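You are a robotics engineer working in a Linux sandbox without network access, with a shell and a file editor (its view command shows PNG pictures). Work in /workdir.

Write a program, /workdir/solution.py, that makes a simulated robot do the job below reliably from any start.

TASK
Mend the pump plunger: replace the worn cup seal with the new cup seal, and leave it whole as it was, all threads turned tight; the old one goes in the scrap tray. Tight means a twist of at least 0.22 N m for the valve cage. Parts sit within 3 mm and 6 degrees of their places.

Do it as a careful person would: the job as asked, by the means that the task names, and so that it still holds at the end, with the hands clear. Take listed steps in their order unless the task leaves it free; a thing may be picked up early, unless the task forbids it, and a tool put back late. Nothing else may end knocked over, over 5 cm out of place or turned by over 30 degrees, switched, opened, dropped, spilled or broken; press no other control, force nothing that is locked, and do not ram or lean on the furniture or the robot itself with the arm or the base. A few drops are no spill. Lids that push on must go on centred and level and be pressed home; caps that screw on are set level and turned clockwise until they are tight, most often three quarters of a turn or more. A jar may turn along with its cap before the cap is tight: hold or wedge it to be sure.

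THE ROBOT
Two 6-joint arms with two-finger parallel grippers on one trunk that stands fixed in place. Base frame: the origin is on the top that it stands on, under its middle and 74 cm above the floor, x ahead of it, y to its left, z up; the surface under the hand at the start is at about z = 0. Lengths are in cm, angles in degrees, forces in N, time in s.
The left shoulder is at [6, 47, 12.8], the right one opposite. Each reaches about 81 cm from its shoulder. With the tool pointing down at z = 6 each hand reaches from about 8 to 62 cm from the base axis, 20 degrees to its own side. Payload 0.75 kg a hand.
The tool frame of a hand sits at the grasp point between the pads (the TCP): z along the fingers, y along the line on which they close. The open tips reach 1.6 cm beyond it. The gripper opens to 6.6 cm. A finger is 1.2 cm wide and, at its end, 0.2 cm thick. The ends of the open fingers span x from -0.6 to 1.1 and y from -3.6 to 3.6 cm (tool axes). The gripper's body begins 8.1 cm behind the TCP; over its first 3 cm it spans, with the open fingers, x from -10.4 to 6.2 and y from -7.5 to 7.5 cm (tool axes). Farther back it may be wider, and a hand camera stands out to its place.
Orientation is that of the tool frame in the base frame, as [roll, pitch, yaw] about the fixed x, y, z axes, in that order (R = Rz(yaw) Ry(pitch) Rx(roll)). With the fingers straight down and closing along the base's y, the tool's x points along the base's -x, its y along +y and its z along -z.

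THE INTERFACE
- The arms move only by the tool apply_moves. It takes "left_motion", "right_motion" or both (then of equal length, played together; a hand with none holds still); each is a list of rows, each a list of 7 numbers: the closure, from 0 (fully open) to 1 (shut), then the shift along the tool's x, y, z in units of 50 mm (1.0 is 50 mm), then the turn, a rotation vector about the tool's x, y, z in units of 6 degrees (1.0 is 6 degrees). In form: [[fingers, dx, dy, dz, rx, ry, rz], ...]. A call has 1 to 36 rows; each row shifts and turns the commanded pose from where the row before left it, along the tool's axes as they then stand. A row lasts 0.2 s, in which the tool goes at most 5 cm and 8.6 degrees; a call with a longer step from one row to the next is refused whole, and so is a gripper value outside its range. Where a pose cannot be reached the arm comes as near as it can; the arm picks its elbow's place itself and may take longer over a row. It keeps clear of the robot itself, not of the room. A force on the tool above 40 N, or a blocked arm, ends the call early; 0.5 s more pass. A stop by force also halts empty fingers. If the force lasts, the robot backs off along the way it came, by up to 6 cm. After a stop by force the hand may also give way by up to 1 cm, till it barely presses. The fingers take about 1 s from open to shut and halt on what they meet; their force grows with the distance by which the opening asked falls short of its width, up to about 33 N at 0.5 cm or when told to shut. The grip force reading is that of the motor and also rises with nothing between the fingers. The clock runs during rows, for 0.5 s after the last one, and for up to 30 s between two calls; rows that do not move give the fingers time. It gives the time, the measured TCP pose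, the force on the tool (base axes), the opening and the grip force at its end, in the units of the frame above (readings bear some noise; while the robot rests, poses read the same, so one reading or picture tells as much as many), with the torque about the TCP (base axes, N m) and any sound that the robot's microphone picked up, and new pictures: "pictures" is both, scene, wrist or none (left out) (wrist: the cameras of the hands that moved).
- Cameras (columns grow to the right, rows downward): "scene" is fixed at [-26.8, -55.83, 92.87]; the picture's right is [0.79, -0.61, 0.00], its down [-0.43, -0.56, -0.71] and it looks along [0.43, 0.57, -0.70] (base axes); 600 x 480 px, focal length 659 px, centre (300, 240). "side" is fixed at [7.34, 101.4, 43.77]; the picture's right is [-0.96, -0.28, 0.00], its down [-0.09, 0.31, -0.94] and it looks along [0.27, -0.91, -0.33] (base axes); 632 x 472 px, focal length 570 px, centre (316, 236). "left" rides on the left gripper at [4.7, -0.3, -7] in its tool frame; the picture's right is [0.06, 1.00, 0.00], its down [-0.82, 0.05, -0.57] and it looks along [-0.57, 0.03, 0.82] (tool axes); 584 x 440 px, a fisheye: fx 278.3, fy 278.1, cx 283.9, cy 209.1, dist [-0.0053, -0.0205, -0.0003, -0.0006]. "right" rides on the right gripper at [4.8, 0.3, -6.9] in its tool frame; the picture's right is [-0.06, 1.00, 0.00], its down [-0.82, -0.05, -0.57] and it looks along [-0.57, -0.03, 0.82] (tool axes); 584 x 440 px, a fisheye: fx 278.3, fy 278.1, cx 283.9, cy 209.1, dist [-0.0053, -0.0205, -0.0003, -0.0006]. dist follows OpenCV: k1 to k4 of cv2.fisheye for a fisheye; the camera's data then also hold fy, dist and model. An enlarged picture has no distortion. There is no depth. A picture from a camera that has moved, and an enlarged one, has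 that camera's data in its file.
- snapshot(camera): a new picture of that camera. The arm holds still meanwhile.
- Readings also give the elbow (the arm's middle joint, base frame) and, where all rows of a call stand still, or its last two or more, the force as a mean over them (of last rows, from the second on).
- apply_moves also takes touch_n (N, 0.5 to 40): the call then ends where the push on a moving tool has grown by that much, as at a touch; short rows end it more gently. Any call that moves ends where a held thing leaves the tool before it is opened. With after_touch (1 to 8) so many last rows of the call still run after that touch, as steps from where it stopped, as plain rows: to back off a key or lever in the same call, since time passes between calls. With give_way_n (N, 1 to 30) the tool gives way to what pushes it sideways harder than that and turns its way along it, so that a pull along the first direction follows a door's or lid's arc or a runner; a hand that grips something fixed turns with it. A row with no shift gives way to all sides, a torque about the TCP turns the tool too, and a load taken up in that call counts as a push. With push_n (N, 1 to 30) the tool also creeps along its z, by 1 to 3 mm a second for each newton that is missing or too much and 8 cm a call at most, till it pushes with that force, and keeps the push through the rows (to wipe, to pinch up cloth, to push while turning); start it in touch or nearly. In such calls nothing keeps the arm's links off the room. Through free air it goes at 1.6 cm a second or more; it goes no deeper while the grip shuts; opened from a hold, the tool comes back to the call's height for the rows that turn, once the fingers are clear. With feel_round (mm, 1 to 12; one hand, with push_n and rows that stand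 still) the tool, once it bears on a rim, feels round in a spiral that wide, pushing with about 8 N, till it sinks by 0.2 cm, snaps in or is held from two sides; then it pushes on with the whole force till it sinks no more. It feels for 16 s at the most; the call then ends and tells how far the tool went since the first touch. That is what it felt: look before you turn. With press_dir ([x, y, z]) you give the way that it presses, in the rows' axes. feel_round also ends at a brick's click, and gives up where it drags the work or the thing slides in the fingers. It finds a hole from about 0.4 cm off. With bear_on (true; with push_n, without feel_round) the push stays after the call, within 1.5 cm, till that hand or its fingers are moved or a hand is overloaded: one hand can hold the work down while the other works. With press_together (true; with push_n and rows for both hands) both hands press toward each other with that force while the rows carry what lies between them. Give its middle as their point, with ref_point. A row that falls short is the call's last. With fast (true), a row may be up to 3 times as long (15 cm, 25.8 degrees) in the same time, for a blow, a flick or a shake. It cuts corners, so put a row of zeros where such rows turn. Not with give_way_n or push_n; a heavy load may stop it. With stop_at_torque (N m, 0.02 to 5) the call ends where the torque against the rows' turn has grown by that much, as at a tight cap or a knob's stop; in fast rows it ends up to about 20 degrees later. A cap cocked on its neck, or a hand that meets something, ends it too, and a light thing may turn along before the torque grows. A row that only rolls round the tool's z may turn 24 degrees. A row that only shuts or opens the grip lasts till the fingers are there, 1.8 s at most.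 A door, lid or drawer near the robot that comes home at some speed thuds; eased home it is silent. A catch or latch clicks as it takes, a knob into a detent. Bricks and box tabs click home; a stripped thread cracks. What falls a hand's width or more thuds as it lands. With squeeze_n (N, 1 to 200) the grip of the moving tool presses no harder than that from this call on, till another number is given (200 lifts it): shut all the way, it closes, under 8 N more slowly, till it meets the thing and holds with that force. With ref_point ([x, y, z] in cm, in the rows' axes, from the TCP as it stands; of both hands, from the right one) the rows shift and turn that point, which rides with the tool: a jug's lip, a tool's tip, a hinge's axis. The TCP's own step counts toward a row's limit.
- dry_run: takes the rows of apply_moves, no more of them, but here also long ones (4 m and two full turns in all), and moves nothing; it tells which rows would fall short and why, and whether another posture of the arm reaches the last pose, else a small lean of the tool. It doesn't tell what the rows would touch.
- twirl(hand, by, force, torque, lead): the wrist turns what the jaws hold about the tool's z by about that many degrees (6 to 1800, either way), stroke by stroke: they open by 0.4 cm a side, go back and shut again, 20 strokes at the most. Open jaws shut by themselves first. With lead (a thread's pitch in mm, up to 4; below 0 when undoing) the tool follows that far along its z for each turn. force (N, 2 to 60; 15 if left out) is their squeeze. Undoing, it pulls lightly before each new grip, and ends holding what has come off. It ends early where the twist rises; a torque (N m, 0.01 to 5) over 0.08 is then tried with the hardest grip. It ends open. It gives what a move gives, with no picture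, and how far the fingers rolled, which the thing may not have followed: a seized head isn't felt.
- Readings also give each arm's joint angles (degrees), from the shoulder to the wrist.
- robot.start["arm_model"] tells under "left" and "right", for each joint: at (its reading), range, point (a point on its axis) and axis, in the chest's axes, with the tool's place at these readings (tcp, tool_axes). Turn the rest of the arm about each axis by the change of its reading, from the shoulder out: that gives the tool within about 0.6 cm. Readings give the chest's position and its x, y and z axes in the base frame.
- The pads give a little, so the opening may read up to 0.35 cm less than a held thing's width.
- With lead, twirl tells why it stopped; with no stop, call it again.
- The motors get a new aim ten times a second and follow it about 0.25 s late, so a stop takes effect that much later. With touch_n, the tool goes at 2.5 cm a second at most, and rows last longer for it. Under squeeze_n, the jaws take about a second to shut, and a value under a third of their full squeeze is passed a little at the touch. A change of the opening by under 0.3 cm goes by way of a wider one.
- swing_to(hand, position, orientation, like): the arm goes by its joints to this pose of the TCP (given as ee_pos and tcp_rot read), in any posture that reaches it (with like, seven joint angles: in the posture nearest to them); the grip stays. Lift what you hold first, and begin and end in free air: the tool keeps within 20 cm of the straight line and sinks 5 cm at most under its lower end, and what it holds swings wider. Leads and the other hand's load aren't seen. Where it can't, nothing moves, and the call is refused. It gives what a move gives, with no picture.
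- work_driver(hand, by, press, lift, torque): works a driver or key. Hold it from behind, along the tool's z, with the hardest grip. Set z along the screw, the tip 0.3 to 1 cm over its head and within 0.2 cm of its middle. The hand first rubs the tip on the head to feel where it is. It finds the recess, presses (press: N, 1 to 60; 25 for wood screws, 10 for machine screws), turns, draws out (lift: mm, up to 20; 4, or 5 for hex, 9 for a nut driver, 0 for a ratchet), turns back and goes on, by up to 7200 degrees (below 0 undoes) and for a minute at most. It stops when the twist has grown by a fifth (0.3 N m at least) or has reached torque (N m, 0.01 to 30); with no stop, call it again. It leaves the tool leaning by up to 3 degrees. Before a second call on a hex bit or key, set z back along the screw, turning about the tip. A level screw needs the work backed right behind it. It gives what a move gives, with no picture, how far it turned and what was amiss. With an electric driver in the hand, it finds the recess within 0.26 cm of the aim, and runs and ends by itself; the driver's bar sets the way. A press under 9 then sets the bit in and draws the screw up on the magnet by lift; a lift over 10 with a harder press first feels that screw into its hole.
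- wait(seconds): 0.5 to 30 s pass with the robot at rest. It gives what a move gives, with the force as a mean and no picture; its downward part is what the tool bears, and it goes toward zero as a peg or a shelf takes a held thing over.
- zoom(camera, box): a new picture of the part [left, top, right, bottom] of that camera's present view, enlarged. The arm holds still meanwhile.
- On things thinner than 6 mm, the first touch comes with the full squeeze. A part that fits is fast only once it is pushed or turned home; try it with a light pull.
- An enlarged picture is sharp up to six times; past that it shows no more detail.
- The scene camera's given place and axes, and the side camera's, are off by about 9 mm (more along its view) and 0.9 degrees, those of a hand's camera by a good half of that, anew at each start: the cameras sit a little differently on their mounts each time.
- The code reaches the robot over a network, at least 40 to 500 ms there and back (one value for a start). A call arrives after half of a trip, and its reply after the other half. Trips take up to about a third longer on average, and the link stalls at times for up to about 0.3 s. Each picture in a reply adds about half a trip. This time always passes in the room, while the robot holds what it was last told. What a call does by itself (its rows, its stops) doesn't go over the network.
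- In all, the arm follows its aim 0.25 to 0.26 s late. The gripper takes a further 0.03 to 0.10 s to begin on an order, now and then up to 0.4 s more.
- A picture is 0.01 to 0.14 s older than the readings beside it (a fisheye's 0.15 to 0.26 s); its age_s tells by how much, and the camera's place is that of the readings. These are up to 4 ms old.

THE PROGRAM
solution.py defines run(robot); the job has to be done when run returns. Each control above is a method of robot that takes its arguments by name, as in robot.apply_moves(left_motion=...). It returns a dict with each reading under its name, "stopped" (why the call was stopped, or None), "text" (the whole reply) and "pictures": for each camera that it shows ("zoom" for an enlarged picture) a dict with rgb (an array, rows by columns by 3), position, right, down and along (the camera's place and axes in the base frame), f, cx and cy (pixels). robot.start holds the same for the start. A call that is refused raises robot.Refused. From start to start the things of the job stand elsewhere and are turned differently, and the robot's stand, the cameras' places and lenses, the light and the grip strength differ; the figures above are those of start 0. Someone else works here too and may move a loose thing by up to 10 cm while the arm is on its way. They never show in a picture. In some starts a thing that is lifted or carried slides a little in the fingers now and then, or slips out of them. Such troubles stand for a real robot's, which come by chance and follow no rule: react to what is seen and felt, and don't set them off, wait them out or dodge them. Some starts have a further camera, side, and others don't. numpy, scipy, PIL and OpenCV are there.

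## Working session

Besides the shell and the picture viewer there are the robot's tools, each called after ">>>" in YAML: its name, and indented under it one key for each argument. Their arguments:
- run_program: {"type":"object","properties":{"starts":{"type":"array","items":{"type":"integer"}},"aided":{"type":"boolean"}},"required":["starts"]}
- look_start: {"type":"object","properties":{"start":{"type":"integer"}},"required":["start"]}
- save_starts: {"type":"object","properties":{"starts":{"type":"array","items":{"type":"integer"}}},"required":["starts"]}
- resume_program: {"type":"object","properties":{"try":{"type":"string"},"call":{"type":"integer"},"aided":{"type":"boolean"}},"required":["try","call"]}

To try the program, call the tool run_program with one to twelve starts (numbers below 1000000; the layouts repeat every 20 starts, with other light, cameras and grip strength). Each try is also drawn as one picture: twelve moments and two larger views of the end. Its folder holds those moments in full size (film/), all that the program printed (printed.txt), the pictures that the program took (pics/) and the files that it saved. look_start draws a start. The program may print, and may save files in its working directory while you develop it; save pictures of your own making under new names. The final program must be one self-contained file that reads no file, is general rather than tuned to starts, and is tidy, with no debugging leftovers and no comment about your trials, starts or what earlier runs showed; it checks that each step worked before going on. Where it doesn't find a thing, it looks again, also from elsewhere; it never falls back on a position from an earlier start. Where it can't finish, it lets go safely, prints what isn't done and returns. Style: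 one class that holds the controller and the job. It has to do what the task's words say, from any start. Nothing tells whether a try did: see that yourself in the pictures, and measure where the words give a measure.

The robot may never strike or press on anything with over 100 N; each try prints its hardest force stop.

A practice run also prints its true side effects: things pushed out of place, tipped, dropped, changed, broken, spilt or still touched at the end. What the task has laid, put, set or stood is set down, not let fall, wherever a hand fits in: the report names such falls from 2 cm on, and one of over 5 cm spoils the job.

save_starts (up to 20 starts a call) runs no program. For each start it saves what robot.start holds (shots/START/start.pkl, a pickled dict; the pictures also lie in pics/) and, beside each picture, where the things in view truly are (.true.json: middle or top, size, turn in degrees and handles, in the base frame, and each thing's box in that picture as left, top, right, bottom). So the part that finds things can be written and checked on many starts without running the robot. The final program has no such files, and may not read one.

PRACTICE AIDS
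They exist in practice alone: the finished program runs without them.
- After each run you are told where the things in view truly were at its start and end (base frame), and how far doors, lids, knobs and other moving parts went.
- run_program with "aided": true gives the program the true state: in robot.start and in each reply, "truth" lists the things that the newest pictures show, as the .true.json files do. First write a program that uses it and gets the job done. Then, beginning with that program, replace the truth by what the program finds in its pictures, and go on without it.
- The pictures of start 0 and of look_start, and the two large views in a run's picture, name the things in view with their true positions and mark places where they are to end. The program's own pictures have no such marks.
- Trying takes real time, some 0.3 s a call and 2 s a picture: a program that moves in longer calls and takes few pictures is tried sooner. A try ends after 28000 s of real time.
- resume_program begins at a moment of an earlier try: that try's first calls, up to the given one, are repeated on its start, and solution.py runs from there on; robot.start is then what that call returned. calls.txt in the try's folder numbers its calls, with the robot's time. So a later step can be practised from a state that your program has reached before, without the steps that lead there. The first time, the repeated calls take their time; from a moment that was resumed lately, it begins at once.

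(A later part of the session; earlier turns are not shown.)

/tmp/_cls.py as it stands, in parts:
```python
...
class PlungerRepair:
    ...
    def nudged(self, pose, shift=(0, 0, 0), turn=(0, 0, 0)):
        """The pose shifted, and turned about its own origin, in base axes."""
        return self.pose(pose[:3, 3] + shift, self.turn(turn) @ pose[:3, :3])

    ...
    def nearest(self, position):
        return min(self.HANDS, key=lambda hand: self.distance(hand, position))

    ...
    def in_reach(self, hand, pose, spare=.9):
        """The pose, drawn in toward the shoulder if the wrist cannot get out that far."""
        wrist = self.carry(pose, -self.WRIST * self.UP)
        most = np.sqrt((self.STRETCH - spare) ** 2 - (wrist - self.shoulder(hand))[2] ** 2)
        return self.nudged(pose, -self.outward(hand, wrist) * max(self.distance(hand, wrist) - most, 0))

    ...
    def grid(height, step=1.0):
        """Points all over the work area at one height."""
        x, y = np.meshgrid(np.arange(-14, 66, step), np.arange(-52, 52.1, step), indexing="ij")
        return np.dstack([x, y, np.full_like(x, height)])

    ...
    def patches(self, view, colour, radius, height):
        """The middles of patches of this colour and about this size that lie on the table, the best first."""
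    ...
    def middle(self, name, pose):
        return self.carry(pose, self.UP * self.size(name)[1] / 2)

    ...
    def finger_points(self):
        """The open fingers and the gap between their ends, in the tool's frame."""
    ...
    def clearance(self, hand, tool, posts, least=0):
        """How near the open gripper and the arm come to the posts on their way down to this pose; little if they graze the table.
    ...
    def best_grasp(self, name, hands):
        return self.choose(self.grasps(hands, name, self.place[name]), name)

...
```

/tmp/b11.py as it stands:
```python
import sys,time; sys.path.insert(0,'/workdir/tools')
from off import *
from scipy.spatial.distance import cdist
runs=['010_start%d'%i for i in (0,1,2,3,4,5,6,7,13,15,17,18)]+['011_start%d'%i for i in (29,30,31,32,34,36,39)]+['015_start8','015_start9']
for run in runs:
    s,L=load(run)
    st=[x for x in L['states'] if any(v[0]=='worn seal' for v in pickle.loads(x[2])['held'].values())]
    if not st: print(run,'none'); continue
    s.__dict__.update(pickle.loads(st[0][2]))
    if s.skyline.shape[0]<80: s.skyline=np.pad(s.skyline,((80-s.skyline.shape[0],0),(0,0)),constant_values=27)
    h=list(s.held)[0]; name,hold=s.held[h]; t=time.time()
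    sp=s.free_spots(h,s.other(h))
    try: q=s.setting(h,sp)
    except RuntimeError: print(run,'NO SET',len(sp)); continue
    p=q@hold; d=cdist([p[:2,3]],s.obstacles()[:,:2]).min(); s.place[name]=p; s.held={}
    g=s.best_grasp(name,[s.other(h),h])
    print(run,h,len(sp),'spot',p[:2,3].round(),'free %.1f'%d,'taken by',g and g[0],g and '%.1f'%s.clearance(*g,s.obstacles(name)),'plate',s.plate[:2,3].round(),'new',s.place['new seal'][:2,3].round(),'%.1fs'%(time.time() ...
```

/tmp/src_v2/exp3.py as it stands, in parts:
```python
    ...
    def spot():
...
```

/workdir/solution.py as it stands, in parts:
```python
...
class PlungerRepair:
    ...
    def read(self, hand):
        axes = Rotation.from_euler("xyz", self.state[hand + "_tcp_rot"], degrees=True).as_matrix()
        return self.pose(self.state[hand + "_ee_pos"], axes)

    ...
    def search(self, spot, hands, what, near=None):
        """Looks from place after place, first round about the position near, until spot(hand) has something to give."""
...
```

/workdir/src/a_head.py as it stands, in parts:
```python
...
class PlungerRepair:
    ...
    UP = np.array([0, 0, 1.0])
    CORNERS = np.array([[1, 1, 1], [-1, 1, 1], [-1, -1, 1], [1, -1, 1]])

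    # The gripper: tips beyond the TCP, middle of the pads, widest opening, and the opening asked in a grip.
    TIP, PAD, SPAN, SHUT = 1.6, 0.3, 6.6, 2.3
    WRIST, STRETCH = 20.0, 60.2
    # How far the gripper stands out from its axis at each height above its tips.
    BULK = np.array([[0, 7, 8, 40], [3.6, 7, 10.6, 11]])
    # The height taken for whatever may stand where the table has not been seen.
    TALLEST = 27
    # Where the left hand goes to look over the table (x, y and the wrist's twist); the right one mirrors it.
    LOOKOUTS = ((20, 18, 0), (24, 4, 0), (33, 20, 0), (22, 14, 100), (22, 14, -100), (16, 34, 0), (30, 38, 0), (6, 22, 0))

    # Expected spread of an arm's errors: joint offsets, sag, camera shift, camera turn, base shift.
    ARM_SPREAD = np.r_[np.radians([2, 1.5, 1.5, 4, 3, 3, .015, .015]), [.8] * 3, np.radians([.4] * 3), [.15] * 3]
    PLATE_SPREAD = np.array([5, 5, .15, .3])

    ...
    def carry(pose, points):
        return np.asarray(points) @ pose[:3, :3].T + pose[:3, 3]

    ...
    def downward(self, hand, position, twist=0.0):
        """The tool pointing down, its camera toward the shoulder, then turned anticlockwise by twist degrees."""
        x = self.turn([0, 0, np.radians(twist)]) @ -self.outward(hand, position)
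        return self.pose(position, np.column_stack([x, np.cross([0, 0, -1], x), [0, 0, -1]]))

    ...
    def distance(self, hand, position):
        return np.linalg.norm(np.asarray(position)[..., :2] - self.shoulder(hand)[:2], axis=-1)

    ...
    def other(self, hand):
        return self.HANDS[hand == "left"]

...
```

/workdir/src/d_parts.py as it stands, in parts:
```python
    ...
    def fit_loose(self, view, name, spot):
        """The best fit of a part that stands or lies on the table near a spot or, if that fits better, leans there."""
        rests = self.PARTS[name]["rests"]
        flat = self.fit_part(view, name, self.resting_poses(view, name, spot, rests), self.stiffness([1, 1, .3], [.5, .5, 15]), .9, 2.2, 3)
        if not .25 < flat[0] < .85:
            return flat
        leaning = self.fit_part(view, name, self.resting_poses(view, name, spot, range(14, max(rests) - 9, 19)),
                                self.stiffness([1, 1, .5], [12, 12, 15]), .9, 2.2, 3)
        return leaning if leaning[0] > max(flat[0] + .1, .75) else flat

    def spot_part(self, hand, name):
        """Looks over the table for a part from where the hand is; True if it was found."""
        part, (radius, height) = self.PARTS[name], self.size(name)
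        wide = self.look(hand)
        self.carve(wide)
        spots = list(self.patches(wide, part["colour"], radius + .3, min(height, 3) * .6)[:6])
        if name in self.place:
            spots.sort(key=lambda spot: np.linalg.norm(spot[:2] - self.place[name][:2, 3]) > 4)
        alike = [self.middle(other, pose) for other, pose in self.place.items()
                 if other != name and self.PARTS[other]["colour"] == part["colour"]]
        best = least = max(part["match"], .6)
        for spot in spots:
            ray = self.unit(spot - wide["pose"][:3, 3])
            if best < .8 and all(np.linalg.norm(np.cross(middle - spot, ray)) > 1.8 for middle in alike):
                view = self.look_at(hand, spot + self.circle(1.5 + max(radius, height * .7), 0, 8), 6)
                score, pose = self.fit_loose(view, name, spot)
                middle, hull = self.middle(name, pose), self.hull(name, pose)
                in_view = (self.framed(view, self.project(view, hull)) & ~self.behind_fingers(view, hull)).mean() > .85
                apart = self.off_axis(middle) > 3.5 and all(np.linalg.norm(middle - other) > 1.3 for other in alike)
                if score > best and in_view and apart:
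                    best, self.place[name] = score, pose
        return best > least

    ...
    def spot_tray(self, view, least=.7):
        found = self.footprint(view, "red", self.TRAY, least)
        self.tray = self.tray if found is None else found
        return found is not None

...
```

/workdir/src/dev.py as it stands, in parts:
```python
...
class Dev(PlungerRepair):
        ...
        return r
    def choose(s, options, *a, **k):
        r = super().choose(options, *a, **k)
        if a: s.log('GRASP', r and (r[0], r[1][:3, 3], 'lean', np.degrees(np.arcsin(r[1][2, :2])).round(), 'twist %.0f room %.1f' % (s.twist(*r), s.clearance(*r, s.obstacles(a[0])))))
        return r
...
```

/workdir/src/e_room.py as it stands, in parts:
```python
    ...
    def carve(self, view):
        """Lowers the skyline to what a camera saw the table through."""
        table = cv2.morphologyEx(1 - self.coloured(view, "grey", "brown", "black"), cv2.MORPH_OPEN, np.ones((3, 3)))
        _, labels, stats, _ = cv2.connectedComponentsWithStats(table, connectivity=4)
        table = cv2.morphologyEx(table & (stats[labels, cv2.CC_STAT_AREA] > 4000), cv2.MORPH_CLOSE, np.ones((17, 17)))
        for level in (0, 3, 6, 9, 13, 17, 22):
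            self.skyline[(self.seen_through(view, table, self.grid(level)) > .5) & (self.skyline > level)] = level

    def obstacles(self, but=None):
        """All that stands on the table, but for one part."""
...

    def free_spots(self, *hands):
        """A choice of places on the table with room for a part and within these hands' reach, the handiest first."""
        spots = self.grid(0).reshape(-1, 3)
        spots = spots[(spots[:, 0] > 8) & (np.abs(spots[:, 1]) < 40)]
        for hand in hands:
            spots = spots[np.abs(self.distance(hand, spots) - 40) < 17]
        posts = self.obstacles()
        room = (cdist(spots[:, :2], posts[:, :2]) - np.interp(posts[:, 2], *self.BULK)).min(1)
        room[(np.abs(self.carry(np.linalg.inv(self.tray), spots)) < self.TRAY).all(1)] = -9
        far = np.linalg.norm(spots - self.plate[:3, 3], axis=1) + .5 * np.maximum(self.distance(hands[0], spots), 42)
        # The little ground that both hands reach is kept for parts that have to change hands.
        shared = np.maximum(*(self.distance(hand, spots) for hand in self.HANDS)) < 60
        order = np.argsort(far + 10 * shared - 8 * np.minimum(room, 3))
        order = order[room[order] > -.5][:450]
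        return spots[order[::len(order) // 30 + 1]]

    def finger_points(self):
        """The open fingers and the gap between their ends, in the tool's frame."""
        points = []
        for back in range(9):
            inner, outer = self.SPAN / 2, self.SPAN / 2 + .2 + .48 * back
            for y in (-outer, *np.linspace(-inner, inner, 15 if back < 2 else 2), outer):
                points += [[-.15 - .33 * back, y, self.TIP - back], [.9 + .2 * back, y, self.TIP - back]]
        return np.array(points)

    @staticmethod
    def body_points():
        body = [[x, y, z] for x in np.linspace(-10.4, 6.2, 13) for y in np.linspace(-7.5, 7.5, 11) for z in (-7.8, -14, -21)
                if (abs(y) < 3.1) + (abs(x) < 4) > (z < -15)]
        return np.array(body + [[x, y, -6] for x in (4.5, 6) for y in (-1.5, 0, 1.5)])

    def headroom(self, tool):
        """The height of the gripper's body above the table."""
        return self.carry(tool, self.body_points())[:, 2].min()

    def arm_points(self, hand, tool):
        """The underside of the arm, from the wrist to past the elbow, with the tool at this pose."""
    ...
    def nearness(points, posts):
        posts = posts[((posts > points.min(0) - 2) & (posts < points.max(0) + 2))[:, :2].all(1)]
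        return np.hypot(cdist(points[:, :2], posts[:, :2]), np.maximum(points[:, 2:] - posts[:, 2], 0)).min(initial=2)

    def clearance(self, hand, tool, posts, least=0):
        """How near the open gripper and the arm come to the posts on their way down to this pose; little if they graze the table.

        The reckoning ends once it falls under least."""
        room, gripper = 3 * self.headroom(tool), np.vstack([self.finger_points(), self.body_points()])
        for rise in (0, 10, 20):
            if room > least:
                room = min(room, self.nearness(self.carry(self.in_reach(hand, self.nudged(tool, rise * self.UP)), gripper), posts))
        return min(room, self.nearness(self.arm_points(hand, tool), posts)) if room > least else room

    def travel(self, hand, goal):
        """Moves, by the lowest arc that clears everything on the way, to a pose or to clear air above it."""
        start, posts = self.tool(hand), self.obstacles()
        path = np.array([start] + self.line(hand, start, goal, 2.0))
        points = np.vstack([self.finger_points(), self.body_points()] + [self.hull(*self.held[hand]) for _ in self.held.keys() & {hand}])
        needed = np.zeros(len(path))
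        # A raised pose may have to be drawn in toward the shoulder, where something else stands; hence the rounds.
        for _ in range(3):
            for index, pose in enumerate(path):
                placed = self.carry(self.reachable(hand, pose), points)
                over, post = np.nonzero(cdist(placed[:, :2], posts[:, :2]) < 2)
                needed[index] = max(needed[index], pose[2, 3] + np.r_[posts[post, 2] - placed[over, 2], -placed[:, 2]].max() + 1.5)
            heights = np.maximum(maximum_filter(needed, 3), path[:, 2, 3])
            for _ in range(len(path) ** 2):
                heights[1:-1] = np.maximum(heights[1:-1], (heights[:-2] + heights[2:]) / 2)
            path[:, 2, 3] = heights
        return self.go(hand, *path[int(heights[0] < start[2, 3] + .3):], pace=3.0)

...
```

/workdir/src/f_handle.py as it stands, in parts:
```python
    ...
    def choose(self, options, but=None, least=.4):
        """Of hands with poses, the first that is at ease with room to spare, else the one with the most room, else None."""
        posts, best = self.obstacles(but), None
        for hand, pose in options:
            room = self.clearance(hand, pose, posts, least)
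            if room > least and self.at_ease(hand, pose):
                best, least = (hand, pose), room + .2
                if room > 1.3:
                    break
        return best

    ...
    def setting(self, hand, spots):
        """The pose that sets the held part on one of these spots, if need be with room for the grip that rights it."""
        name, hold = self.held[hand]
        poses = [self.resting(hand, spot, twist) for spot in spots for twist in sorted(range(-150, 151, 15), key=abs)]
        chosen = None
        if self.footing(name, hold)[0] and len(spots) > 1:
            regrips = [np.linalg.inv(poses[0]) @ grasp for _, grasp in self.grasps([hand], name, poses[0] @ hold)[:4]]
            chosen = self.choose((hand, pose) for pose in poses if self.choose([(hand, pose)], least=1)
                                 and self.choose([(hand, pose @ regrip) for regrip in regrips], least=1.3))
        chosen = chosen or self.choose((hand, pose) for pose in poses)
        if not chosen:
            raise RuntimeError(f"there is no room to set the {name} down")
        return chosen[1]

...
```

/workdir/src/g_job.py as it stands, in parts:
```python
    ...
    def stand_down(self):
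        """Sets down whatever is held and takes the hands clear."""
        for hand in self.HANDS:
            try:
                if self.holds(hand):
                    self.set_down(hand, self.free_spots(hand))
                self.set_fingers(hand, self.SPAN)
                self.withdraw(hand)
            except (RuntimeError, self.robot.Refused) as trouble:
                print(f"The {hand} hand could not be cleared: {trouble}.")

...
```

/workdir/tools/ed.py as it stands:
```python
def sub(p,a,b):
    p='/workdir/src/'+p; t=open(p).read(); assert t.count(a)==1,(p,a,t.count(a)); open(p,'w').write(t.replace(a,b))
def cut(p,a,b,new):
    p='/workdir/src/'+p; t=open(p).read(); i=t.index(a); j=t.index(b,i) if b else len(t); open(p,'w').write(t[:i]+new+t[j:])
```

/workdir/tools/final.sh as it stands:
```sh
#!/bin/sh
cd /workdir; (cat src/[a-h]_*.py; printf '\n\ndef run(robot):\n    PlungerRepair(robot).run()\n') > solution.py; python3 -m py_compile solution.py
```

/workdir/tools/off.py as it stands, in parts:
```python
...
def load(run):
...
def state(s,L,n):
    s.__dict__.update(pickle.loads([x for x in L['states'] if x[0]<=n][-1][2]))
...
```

View /tmp/a.png

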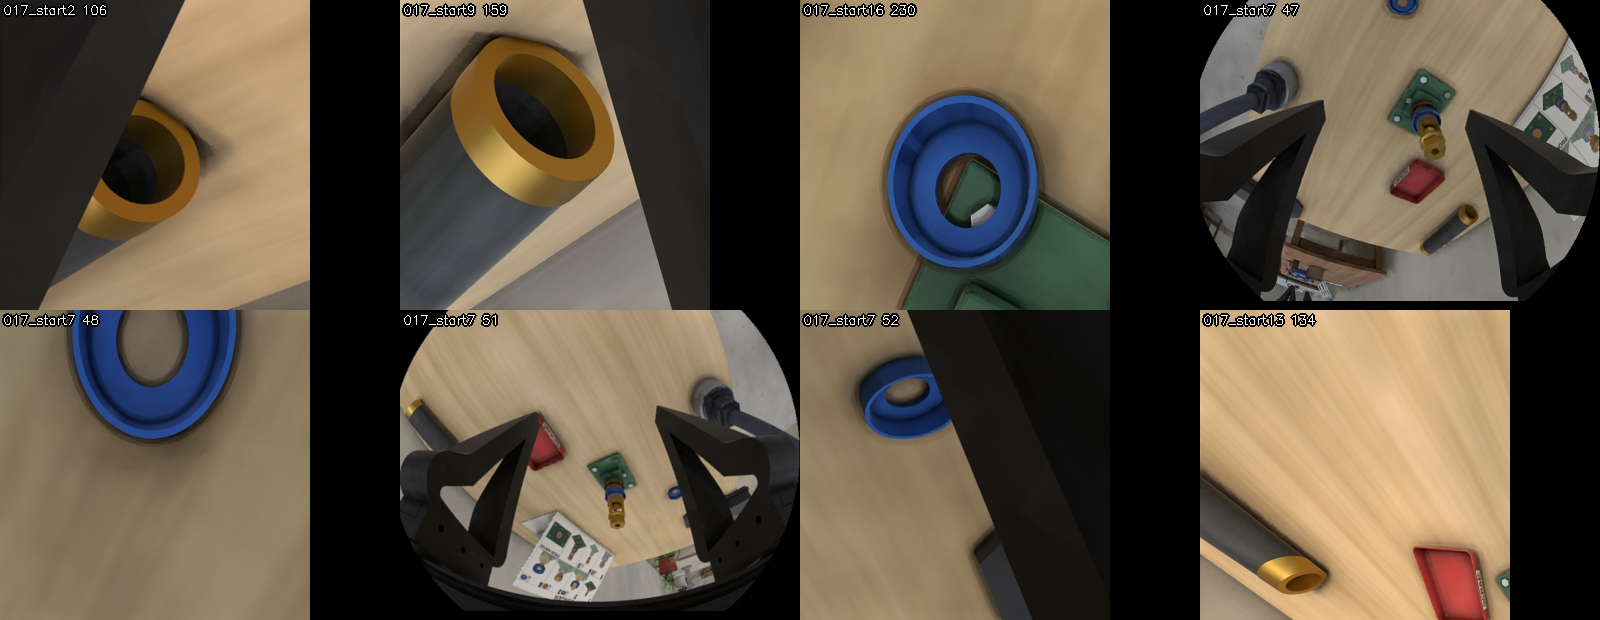

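```bash
cd /workdir/tools; python3 - <<'E'
from ed import *
sub('d_parts.py','''        """The best fit of a part that stands or lies on the table near a spot or, if that fits better, leans there."""''','''        """The best fit of a part that stands or lies on the table near a spot, or leans on something there."""''')
sub('d_parts.py','if not .25 < flat[0] < .85:','if not .25 < flat[0] < .85 or self.room_at(spot, name) > 5:')
sub('d_parts.py','''        spots = list(self.patches(wide, part["colour"], radius + .3, min(height, 3) * .6)[:6])
''','''        spots = self.patches(wide, part["colour"], radius + .3, min(height, 3) * .6)
        spots = [spot for spot in spots if self.room_at(spot, name, self.CAGE_TOP + 1) > 1.5][:6]
''')
sub('e_room.py','        if but:\n','        if but in self.place:\n')
sub('e_room.py','''    def free_spots(self''','''    def room_at(self, spot, but, height=0):
        """The distance from a spot to the nearest obstacle over this height."""
        posts = self.obstacles(but)
        return np.linalg.norm(posts[posts[:, 2] > height, :2] - spot[:2], axis=1).min()

    def free_spots(self''')
E
cd ..; tools/build.sh src/drop.py; sed -i "s/^runs=.*/runs=['010_start%d'%i for i in (0,1,4,15,17)]+['016_start%d'%i for i in (9,11,12,13,14,16,19,25,23)]+['017_start%d'%i for i in (2,6,7,18)]+['015_start8','015_start10']/" /tmp/b11.py; sed -i "s/    h=list(s.held)/    g=s.best_grasp('new seal',['left','right']); print('   new seal by',g and g[0],g and '%.1f'%s.clearance(*g,s.obstacles('new seal')),end=' ')\n    h=list(s.held)/" /tmp/b11.py; python3 /tmp/b11.py & python3 /tmp/b10.py > /tmp/b10.txt; wait; cat /tmp/b10.txt
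```

```text
   new seal by left 2.0 010_start0 left 23 spot [18.  1.] free 6.5 taken by right 2.0 plate [31.  5.] new [22. 28.] 2.0s
   new seal by left 2.0 010_start1 left 19 spot [29. -5.] free 5.2 taken by right 1.5 plate [21.  5.] new [10. 19.] 1.9s
   new seal by left 2.0 010_start4 left 28 spot [20. -1.] free 7.7 taken by right 2.0 plate [31. 10.] new [19.  9.] 2.1s
   new seal by left 2.0 010_start15 right 24 spot [15.  9.] free 7.0 taken by left 2.0 plate [26. -0.] new [27. 25.] 1.9s
   new seal by right 2.0 010_start17 left 18 spot [18.  5.] free 4.7 taken by right 2.0 plate [30.  5.] new [40. -3.] 1.6s
   new seal by left 2.0 016_start9 left 4 spot [31.  4.] free 5.0 taken by right 2.0 plate [20.  0.] new [13. 11.] 1.3s
   new seal by left 2.0 016_start11 right 8 spot [15.  5.] free 4.1 taken by left 2.0 plate [21. -5.] new [19. 12.] 1.4s
   new seal by left 1.5 016_start12 left 2 spot [15. -0.] free 3.7 taken by right 2.0 plate [20. 10.] new [19. 24.] 1.3s
   new seal by left 2.0 016_start13 right 28 spot [19.  4.] free 7.8 taken by left 2.0 plate [31. -5.] new [11. 17.] 1.8s
   new seal by left 2.0 016_start14 right 20 spot [33.  3.] free 6.8 taken by left 2.0 plate [20. -0.] new [17. 17.] 1.6s
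   new seal by left 2.0 016_start16 left 25 spot [17. -7.] free 6.9 taken by right 2.0 plate [25.  5.] new [16. 20.] 1.7s
   new seal by left 2.0 016_start19 left 18 spot [33. -3.] free 7.6 taken by right 2.0 plate [21.  5.] new [23. 24.] 1.5s
   new seal by right 2.0 016_start25 right 30 spot [18.  4.] free 7.9 taken by left 2.0 plate [30. -5.] new [41. -3.] 1.8s
   new seal by left 2.0 016_start23 left 28 spot [18. -4.] free 8.0 taken by right 2.0 plate [30.  5.] new [21. 25.] 1.8s
   new seal by left 2.0 017_start2 left 8 spot [14.  6.] free 4.1 taken by right 1.8 plate [26.  5.] new [10. 11.] 1.4s
   new seal by left 2.0 017_start6 right 24 spot [21.  8.] free 7.0 taken by left 2.0 plate [15. -5.] new [16. 20.] 1.7s
   new seal by left 2.0 017_start7 left 29 spot [18.  3.] free 8.2 taken by right 2.0 plate [31. 10.] new [17. 26.] 1.7s
   new seal by left 2.0 017_start18 left 28 spot [16.  9.] free 7.4 taken by right 2.0 plate [30. 10.] new [46. 13.] 1.7s
   new seal by left 2.0 015_start8 right 7 spot [13. -9.] free 7.2 taken by left 2.0 plate [25. -5.] new [20. 25.] 1.3s
   new seal by left 1.6 015_start10 left 23 spot [38.  0.] free 8.1 taken by right 2.0 plate [25.  5.] new [18. 15.] 1.7sTraceback (most recent call last):
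  File "/tmp/b10.py", line 17, in <module>
    try: q=s.setting(h,s.free_spots(h,taker))
           ~~~~~~~~~^^^^^^^^^^^^^^^^^^^^^^^^^
  File "/tmp/_cls.py", line 1041, in setting
    chosen = chosen or self.choose((hand, pose) for pose in poses)
                       ~~~~~~~~~~~^^^^^^^^^^^^^^^^^^^^^^^^^^^^^^^^
  File "/tmp/_cls.py", line 988, in choose
    room = self.clearance(hand, pose, posts, least)
  File "/tmp/_cls.py", line 864, in clearance
    return min(room, self.nearness(self.arm_points(hand, tool), posts)) if room > least else room
                     ~~~~~~~~~~~~~^^^^^^^^^^^^^^^^^^^^^^^^^^^^^^^^^^^^
  File "/tmp/_cls.py", line 853, in nearness
    posts = posts[((posts > points.min(0) - 2) & (posts < points.max(0) + 2))[:, :2].all(1)]
                            ~~~~~~~~~~^^^
    return umr_minimum(a, axis, None, out, keepdims, initial, where)
ValueError: zero-size array to reduction operation minimum which has no identity
```

```bash
cd /workdir/tools; python3 - <<'E'
from ed import *
sub('e_room.py','posts = posts[((posts > points.min(0) - 2) & (posts < points.max(0) + 2))[:, :2].all(1)]','posts = posts[((posts > points.min(0, initial=np.inf) - 2) & (posts < points.max(0, initial=-np.inf) + 2))[:, :2].all(1)]')
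cut('e_room.py','    def free_spots','    def finger_points','''    def free_spots(self, hand, taker):
        """A choice of places on the table where a hand can leave a part for the taker, the handiest first."""
        spots, posts = self.grid(0).reshape(-1, 3), self.obstacles()
        spots = spots[(spots[:, 0] > 6) & (np.abs(spots[:, 1]) < 40)]
        spots = spots[(np.abs(self.distance(hand, spots) - 40) < 17) & (np.abs(self.distance(taker, spots) - 40) < 17)]
        apart = cdist(spots[:, :2], posts[:, :2])
        free = (apart.min(1) > 3.2) & (np.abs(self.carry(np.linalg.inv(self.tray), spots)) > self.TRAY).any(1)
        room = np.minimum((apart - np.interp(posts[:, 2], *self.BULK)).min(1), 3)
        far = np.linalg.norm(spots - self.plate[:3, 3], axis=1) + .5 * np.maximum(self.distance(hand, spots), 42)
        # The little ground that both hands reach is kept for parts that have to change hands.
        shared = self.distance(self.other(hand), spots) < 60
        spots = spots[free][np.argsort((far + 10 * shared - 8 * room)[free])][:450]
        return [spot for spot in spots[::len(spots) // 30 + 1] if taker == hand or
                self.choose((taker, self.downward(taker, spot + 2 * self.UP, twist)) for twist in self.TWISTS[::2])]

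''')
sub('a_head.py','''    # The height taken for''','''    # The wrist's twists that are tried for a pose, the easiest first.
    TWISTS = sorted(range(-150, 151, 15), key=abs)
    # The height taken for''')
sub('e_room.py','for twist in self.TWISTS[::2])]','for twist in self.TWISTS)]')
sub('f_handle.py','for twist in sorted(range(-150, 151, 15), key=abs)]','for twist in self.TWISTS]')
sub('g_job.py','self.free_spots(hand))','self.free_spots(hand, hand))')
E
cd ..; tools/build.sh src/drop.py; python3 /tmp/b11.py & python3 /tmp/b10.py > /tmp/b10.txt; wait; cat /tmp/b10.txt
```

```text
   new seal by left 2.0 010_start0 left 24 spot [18.  1.] free 6.5 taken by right 2.0 plate [31.  5.] new [22. 28.] 3.2s
   new seal by left 2.0 010_start1 left 19 spot [29. -5.] free 5.2 taken by right 1.5 plate [21.  5.] new [10. 19.] 3.2s
   new seal by left 2.0 010_start4 left 28 spot [20. -1.] free 7.7 taken by right 2.0 plate [31. 10.] new [19.  9.] 2.9s
   new seal by left 2.0 010_start15 right 24 spot [15.  9.] free 7.0 taken by left 2.0 plate [26. -0.] new [27. 25.] 2.9s
   new seal by right 2.0 010_start17 left 24 spot [18.  5.] free 4.7 taken by right 2.0 plate [30.  5.] new [40. -3.] 2.9s
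   new seal by left 2.0 016_start9 left 17 spot [31.  4.] free 5.0 taken by right 2.0 plate [20.  0.] new [13. 11.] 3.3s
   new seal by left 2.0 016_start11 right 17 spot [15.  5.] free 4.1 taken by left 2.0 plate [21. -5.] new [19. 12.] 3.1s
   new seal by left 1.5 016_start12 left 21 spot [15. -0.] free 3.7 taken by right 2.0 plate [20. 10.] new [19. 24.] 3.0s
   new seal by left 2.0 016_start13 right 25 spot [19.  4.] free 7.8 taken by left 2.0 plate [31. -5.] new [11. 17.] 2.4s
   new seal by left 2.0 016_start14 right 19 spot [33.  3.] free 6.8 taken by left 2.0 plate [20. -0.] new [17. 17.] 2.9s
   new seal by left 2.0 016_start16 left 26 spot [17. -7.] free 6.9 taken by right 2.0 plate [25.  5.] new [16. 20.] 2.8s
   new seal by left 2.0 016_start19 left 22 spot [33. -3.] free 7.6 taken by right 2.0 plate [21.  5.] new [23. 24.] 3.0s
   new seal by right 2.0 016_start25 right 25 spot [18.  4.] free 7.9 taken by left 2.0 plate [30. -5.] new [41. -3.] 2.5s
   new seal by left 2.0 016_start23 left 27 spot [18. -4.] free 8.0 taken by right 2.0 plate [30.  5.] new [21. 25.] 2.6s
   new seal by left 2.0 017_start2 left 22 spot [14.  6.] free 4.1 taken by right 1.8 plate [26.  5.] new [10. 11.] 2.8s
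   new seal by left 2.0 017_start6 right 26 spot [21.  8.] free 7.0 taken by left 2.0 plate [15. -5.] new [16. 20.] 2.5s
   new seal by left 2.0 017_start7 left 27 spot [18.  3.] free 8.2 taken by right 2.0 plate [31. 10.] new [17. 26.] 2.5s
   new seal by left 2.0 017_start18 left 27 spot [16.  9.] free 7.4 taken by right 2.0 plate [30. 10.] new [46. 13.] 2.6s
   new seal by left 2.0 015_start8 right 27 spot [13. -9.] free 7.2 taken by left 2.0 plate [25. -5.] new [20. 25.] 3.0s
   new seal by left 1.6 015_start10 left 22 spot [38.  0.] free 8.1 taken by right 2.0 plate [25.  5.] new [18. 15.] 2.9s
0 valve ca 91 [-16.   3.   2.] l pick 22 r1.6 | set -70 -> 0 | l pick -0 r2.0 2s
0 sound se 170 [-5.  8.  1.] l pick -1 r1.0 5s
0 spacer 75 [-6. 13.  2.] l pick -35 r2.0 | set -22 -> 88 | l pick 38 r1.9 | set -50 -> 0 | l pick -0 r2.0 6s
0 worn sea 24 [-9.  8.  2.] l pick -21 r0.9 5s
0 new seal 46 [-2. 12.  2.] l pick 12 r0.7 | set -35 -> 0 | l pick -0 r2.0 4s
1 valve ca 91 [-30.   9.   2.] NO ROOM 0s
1 pressure 90 [4. 8. 2.] l pick -24 r1.4 | set -27 -> 88 | l pick -48 r1.5 | set 40 -> 0 | l pick -0 r2.0 6s
1 sound se 169 [ 2. -8.  1.] l pick 7 r0.9 | set -5 -> 180 | l pick -50 r2.0 | set 42 -> 88 | l pick -53 r1.5 | set 35 -> 0 | l pick -0 r2.0 12s
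1 spacer 180 [-1. 12.  1.] l pick -55 r2.0 | set 37 -> 88 | l pick -53 r1.6 | set 35 -> 0 | l pick -0 r2.0 5s
1 worn sea 38 [1. 8. 2.] NO ROOM 3s
1 new seal 11 [-7.  5.  1.] l pick -11 r1.3 1s
10 valve ca 91 [-2. 17.  2.] l pick -45 r2.0 | set 45 -> 0 | l pick -0 r2.0 1s
10 sound se 85 [-19.  -2.   3.] l pick 30 r0.7 | set 27 -> 88 | l pick -53 r1.8 | set 35 -> 0 | l pick -0 r2.0 5s
10 worn sea 165 [3. 6. 1.] NO ROOM 4s
10 new seal 52 [ 1. 11.  2.] NO ROOM 2s
11 valve ca 91 [ 29. -10.   2.] r pick -42 r2.0 | set 50 -> 0 | r pick -0 r2.0 1s
11 sound se 22 [-4. -6.  2.] r pick -10 r0.7 4s
11 spacer 180 [17. -3.  1.] r pick -55 r1.9 | set 37 -> 88 | r pick -48 r1.3 | set 40 -> 0 | r pick 0 r2.0 6s
11 worn sea 180 [  7. -16.   1.] r pick 9 r0.7 4s
11 new seal 71 [ 11. -12.   2.] r pick -7 r0.5 | set -27 -> 88 | r pick -53 r2.0 | set 35 -> 0 | r pick -0 r2.0 6s
2 valve ca 91 [-26.   7.   2.] NO ROOM 0s
3 valve ca 91 [-15.  12.   2.] l pick 34 r1.7 | set -60 -> 0 | l pick -0 r2.0 1s
3 sound se 10 [-4.  9.  1.] l pick 10 r1.5 1s
3 spacer 180 [-22.  -9.   1.] l pick -55 r1.8 | set 37 -> 88 | l pick -53 r2.0 | set 35 -> 0 | l pick -0 r2.0 5s
3 worn sea 180 [-19.  -3.   1.] l pick 4 r1.7 1s
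3 new seal 180 [-12.  -6.   1.] l pick 35 r2.0 | set -57 -> 88 | l pick 38 r1.6 | set -50 -> 0 | l pick -0 r2.0 5s
4 valve ca 91 [ 9. 33.  2.] l pick -41 r2.0 | set 50 -> 0 | l pick 0 r2.0 1s
4 sound se 85 [ 24. -35.   3.] r pick -5 r2.0 | set -2 -> 88 | l pick -53 r1.4 | set 35 -> 0 | l pick -0 r2.0 5s
4 spacer 180 [-1. 16.  1.] l pick -55 r2.0 | set 37 -> 88 | l pick -53 r2.0 | set 35 -> 0 | l pick -0 r2.0 5s
5 valve ca 180 [-19. -22.   4.] r pick -65 r2.0 | set 27 -> 88 | r pick -43 r2.0 | set 45 -> 0 | r pick -0 r2.0 3s
5 sound se 57 [  2. -15.   2.] r pick -12 r0.9 | set -43 -> 88 | r pick -53 r2.0 | set 35 -> 0 | r pick -0 r2.0 6s
5 spacer 75 [-19. -16.   2.] r pick -39 r1.9 | set 35 -> 0 | r pick 0 r2.0 2s
8 valve ca 91 [15. -2.  2.] r pick -45 r2.0 | set 45 -> 0 | r pick -0 r2.0 1s
8 pressure 90 [ 13. -21.   2.] r pick -0 r1.5 | set 2 -> 88 | r pick -53 r2.0 | set 35 -> 0 | r pick -0 r2.0 4s
8 sound se 165 [-1. -8.  1.] r pick -43 r1.0 | set 42 -> 88 | r pick -53 r2.0 | set 35 -> 0 | r pick -0 r2.0 8s
8 spacer 180 [  1. -16.   1.] NO ROOM 4s
8 worn sea 45 [  5. -24.   3.] NO ROOM 2s
8 new seal 19 [-4.  7.  1.] r pick -10 r1.2 4s
9 valve ca 91 [12.  1.  2.] l pick 4 r1.4 | set 7 -> 88 | l pick -43 r2.0 | set 45 -> 0 | l pick -0 r2.0 3s
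9 sound se 35 [-2. 13.  2.] l pick -11 r0.9 | set 25 -> 0 | l pick -0 r2.0 4s
9 spacer 180 [-0. 13.  1.] NO ROOM 4s
9 worn sea 161 [-4.  9.  2.] l pick -28 r0.4 | set -30 -> 180 | l pick 0 r2.0 8s
```

```bash
cd /workdir; cat > /tmp/b13.py <<'E'
import sys,time; sys.path.insert(0,'/workdir/tools')
from off import *
seen=set()
for run,k,name,c,tilt,tried,t,eye in pickle.load(open('/tmp/b4_all.pkl','rb')):
    if (run,name) in seen or tilt<8 or 'ring' in name and tilt>170: continue
    seen.add((run,name)); s,L=load(run); state(s,L,k); s.held={}
    if s.skyline.shape[0]<80: s.skyline=np.pad(s.skyline,((8,0),(0,0)),constant_values=27)
    s.place[name]=tried[0][1]; taker=s.nearest(s.plate[:3,3]); hands=[taker,s.other(taker)]
    if s.best_grasp(name,hands): continue
    fp=s.finger_points(); s.finger_points=lambda:fp[np.abs(fp[:,1])>3.2]
    g=s.best_grasp(name,hands); m=s.middle(name,s.place[name])
    print(run,name,tilt,m,'old:',g and '%.1f'%s.clearance(*g,s.obstacles(name)),'near',[(o,round(float(np.linalg.norm(s.middle(o,p)-m)),1)) for o,p in s.place.items() if o!=name and np.linalg.norm(s.middle(o,p)-m)<6],'in tray',s.carry(np.linalg.inv(s.tray),m),'plate',s.carry(np.linalg.inv(s.plate),m))
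E
python3 /tmp/b13.py
```

```text
012_start1 valve cage 91 [-9.29 14.14  1.82] old: None near [] in tray [16.81 48.03  1.82] plate [-30.51   9.17   1.8 ]
012_start1 worn seal 38 [22.07 13.71  2.5 ] old: 0.7 near [('pressure ring', 3.7), ('spacer', 4.0)] in tray [29.17 19.2   2.5 ] plate [0.85 8.42 2.48]
012_start10 worn seal 165 [28.1  11.02  1.44] old: 0.9 near [('spacer', 4.8)] in tray [26.3  14.55  1.44] plate [2.75 5.79 1.35]
012_start10 new seal 52 [26.59 16.02  2.58] old: 0.7 near [('pressure ring', 2.7), ('spacer', 3.7), ('worn seal', 5.3)] in tray [29.75 18.48  2.58] plate [ 1.26 10.8   2.49]
012_start2 valve cage 91 [-0.31 11.85  1.9 ] old: None near [] in tray [-31.85 -16.81   1.9 ] plate [-25.88   6.94   1.88]
012_start8 spacer 180 [ 25.35 -20.7    1.6 ] old: 1.6 near [] in tray [-0.91  5.8   1.6 ] plate [  0.58 -15.57   1.52]
012_start8 worn seal 45 [ 29.78 -28.96   2.54] old: 1.2 near [] in tray [-5.57 -2.33  2.54] plate [  4.97 -23.85   2.46]
012_start9 spacer 180 [19.53 13.53  1.59] old: 0.4 near [('pressure ring', 3.4), ('sound seal', 1.1)] in tray [34.39 -3.78  1.59] plate [-0.42 13.13  1.6 ]
```

```bash
cd /workdir/tools; grep -c "gap between their ends" ../src/e_room.py; python3 - <<'E'
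from ed import *
cut('e_room.py','    def finger_points','    @staticmethod\n    def body_points','''    def finger_points(self, opening=SPAN):
        return np.array([[x + lean * back, side * (opening / 2 + thick * (.2 + .48 * back)), self.TIP - back]
                         for back in range(9) for x, lean in ((-.15, -.33), (.9, .2)) for side in (1, -1) for thick in (0, 1)])

''')
cut('e_room.py','    def clearance','    def travel','''    def clearance(self, hand, tool, gripper, posts, least=0):
        """How near the gripper's points and the arm come to the posts on their way down to this pose.

        It is little if they graze the table. The reckoning ends once it falls under least."""
        room = 3 * self.headroom(tool)
        for rise in (0, 10, 20):
            if room > least:
                room = min(room, self.nearness(self.carry(self.in_reach(hand, self.nudged(tool, rise * self.UP)), gripper), posts))
        return min(room, self.nearness(self.arm_points(hand, tool), posts)) if room > least else room

''')
cut('f_handle.py','    def choose','            if room > least and self.at_ease','''    def choose(self, options, name=None, least=.4):
        """Of hands with poses, the first that is at ease with room to spare, else the one with the most room, else None.

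        If a part is named, the fingers need room to shut on it."""
        openings = np.linspace(self.PARTS[name]["width"], self.SPAN, 4) if name else [self.SPAN]
        gripper = np.vstack([self.body_points(), *map(self.finger_points, openings)])
        posts, best = self.obstacles(name), None
        for hand, pose in options:
            room = self.clearance(hand, pose, gripper, posts, least)
''')
sub('dev.py','s.clearance(*r, s.obstacles(a[0]))','s.clearance(*r, np.vstack([s.finger_points(), s.body_points()]), s.obstacles(a[0]))')
sub('d_parts.py','''        self.carve(wide)
''','''        self.carve(wide)
        self.spot_tray(wide)
''')
E
cd ..; tools/build.sh src/drop.py; cat > /tmp/b13.py <<'E'
import sys,time; sys.path.insert(0,'/workdir/tools')
from off import *
seen=set()
for run,k,name,c,tilt,tried,t,eye in pickle.load(open('/tmp/b4_all.pkl','rb')):
    if (run,name) in seen or tilt<8 or 'ring' in name and tilt>170: continue
    seen.add((run,name)); s,L=load(run); state(s,L,k); s.held={}
    if s.skyline.shape[0]<80: s.skyline=np.pad(s.skyline,((8,0),(0,0)),constant_values=27)
    s.place[name]=tried[0][1]; taker=s.nearest(s.plate[:3,3]); hands=[taker,s.other(taker)]
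    if not s.best_grasp(name,hands): print(run,name,tilt)
s,L=load('017_start11'); s.__dict__.update(pickle.loads([x for x in L['states'] if x[1]=='pick_loose'][0][2]))
print('cage at tray wall', s.best_grasp('valve cage',['right','left']))
s,L=load('017_start9'); s.__dict__.update(pickle.loads([x for x in L['states'] if x[1]=='setting' and x[0]==360][0][2]))
print('st9 setting', s.setting('left',s.free_spots('left','left'))[:3,3])
E
python3 /tmp/b13.py
```

```text
1
012_start1 valve cage 91
012_start2 valve cage 91
012_start9 spacer 180
012_start9 worn seal 161
cage at tray wall None
st9 setting [ 6.06 16.86  3.03]
```

```bash
cd /workdir; tools/final.sh; cat > tools/lint.py <<'E'
import ast,re,collections
src=open('/workdir/solution.py').read(); t=ast.parse(src)
words=collections.Counter(re.findall(r'[A-Za-z_]\w*',src))
for n in ast.walk(t):
    if isinstance(n,(ast.Import,ast.ImportFrom)):
        for a in n.names:
            if words[a.asname or a.name]<2: print('unused import',a.name)
    if isinstance(n,ast.FunctionDef):
        if not re.search(r'\.'+n.name+r'\b',src) and n.name!='__init__': print('unused def',n.name)
        st={x.id for x in ast.walk(n) if isinstance(x,ast.Name) and isinstance(x.ctx,ast.Store)}|{a.arg for a in n.args.args}
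        ld={x.id for x in ast.walk(n) if isinstance(x,ast.Name) and isinstance(x.ctx,ast.Load)}
        for x in st-ld-{'_'}: print('unused local',n.name,x)
c=[n for n in t.body if isinstance(n,ast.ClassDef)][0]
for n in c.body:
    if isinstance(n,ast.Assign):
        for x in ast.walk(n.targets[0]):
            if isinstance(x,ast.Name) and words[x.id]<2: print('unused const',x.id)
L=src.split('\n'); print(len(L),'lines; over 130:',[i+1 for i,l in enumerate(L) if len(l)>130])
E
python3 tools/lint.py
```

```text
unused def axes
unused def outline
1333 lines; over 130: [220, 361, 362, 385, 489, 543, 643, 663, 705, 713, 860, 867, 874, 905, 1003, 1016, 1024, 1112, 1202]
```

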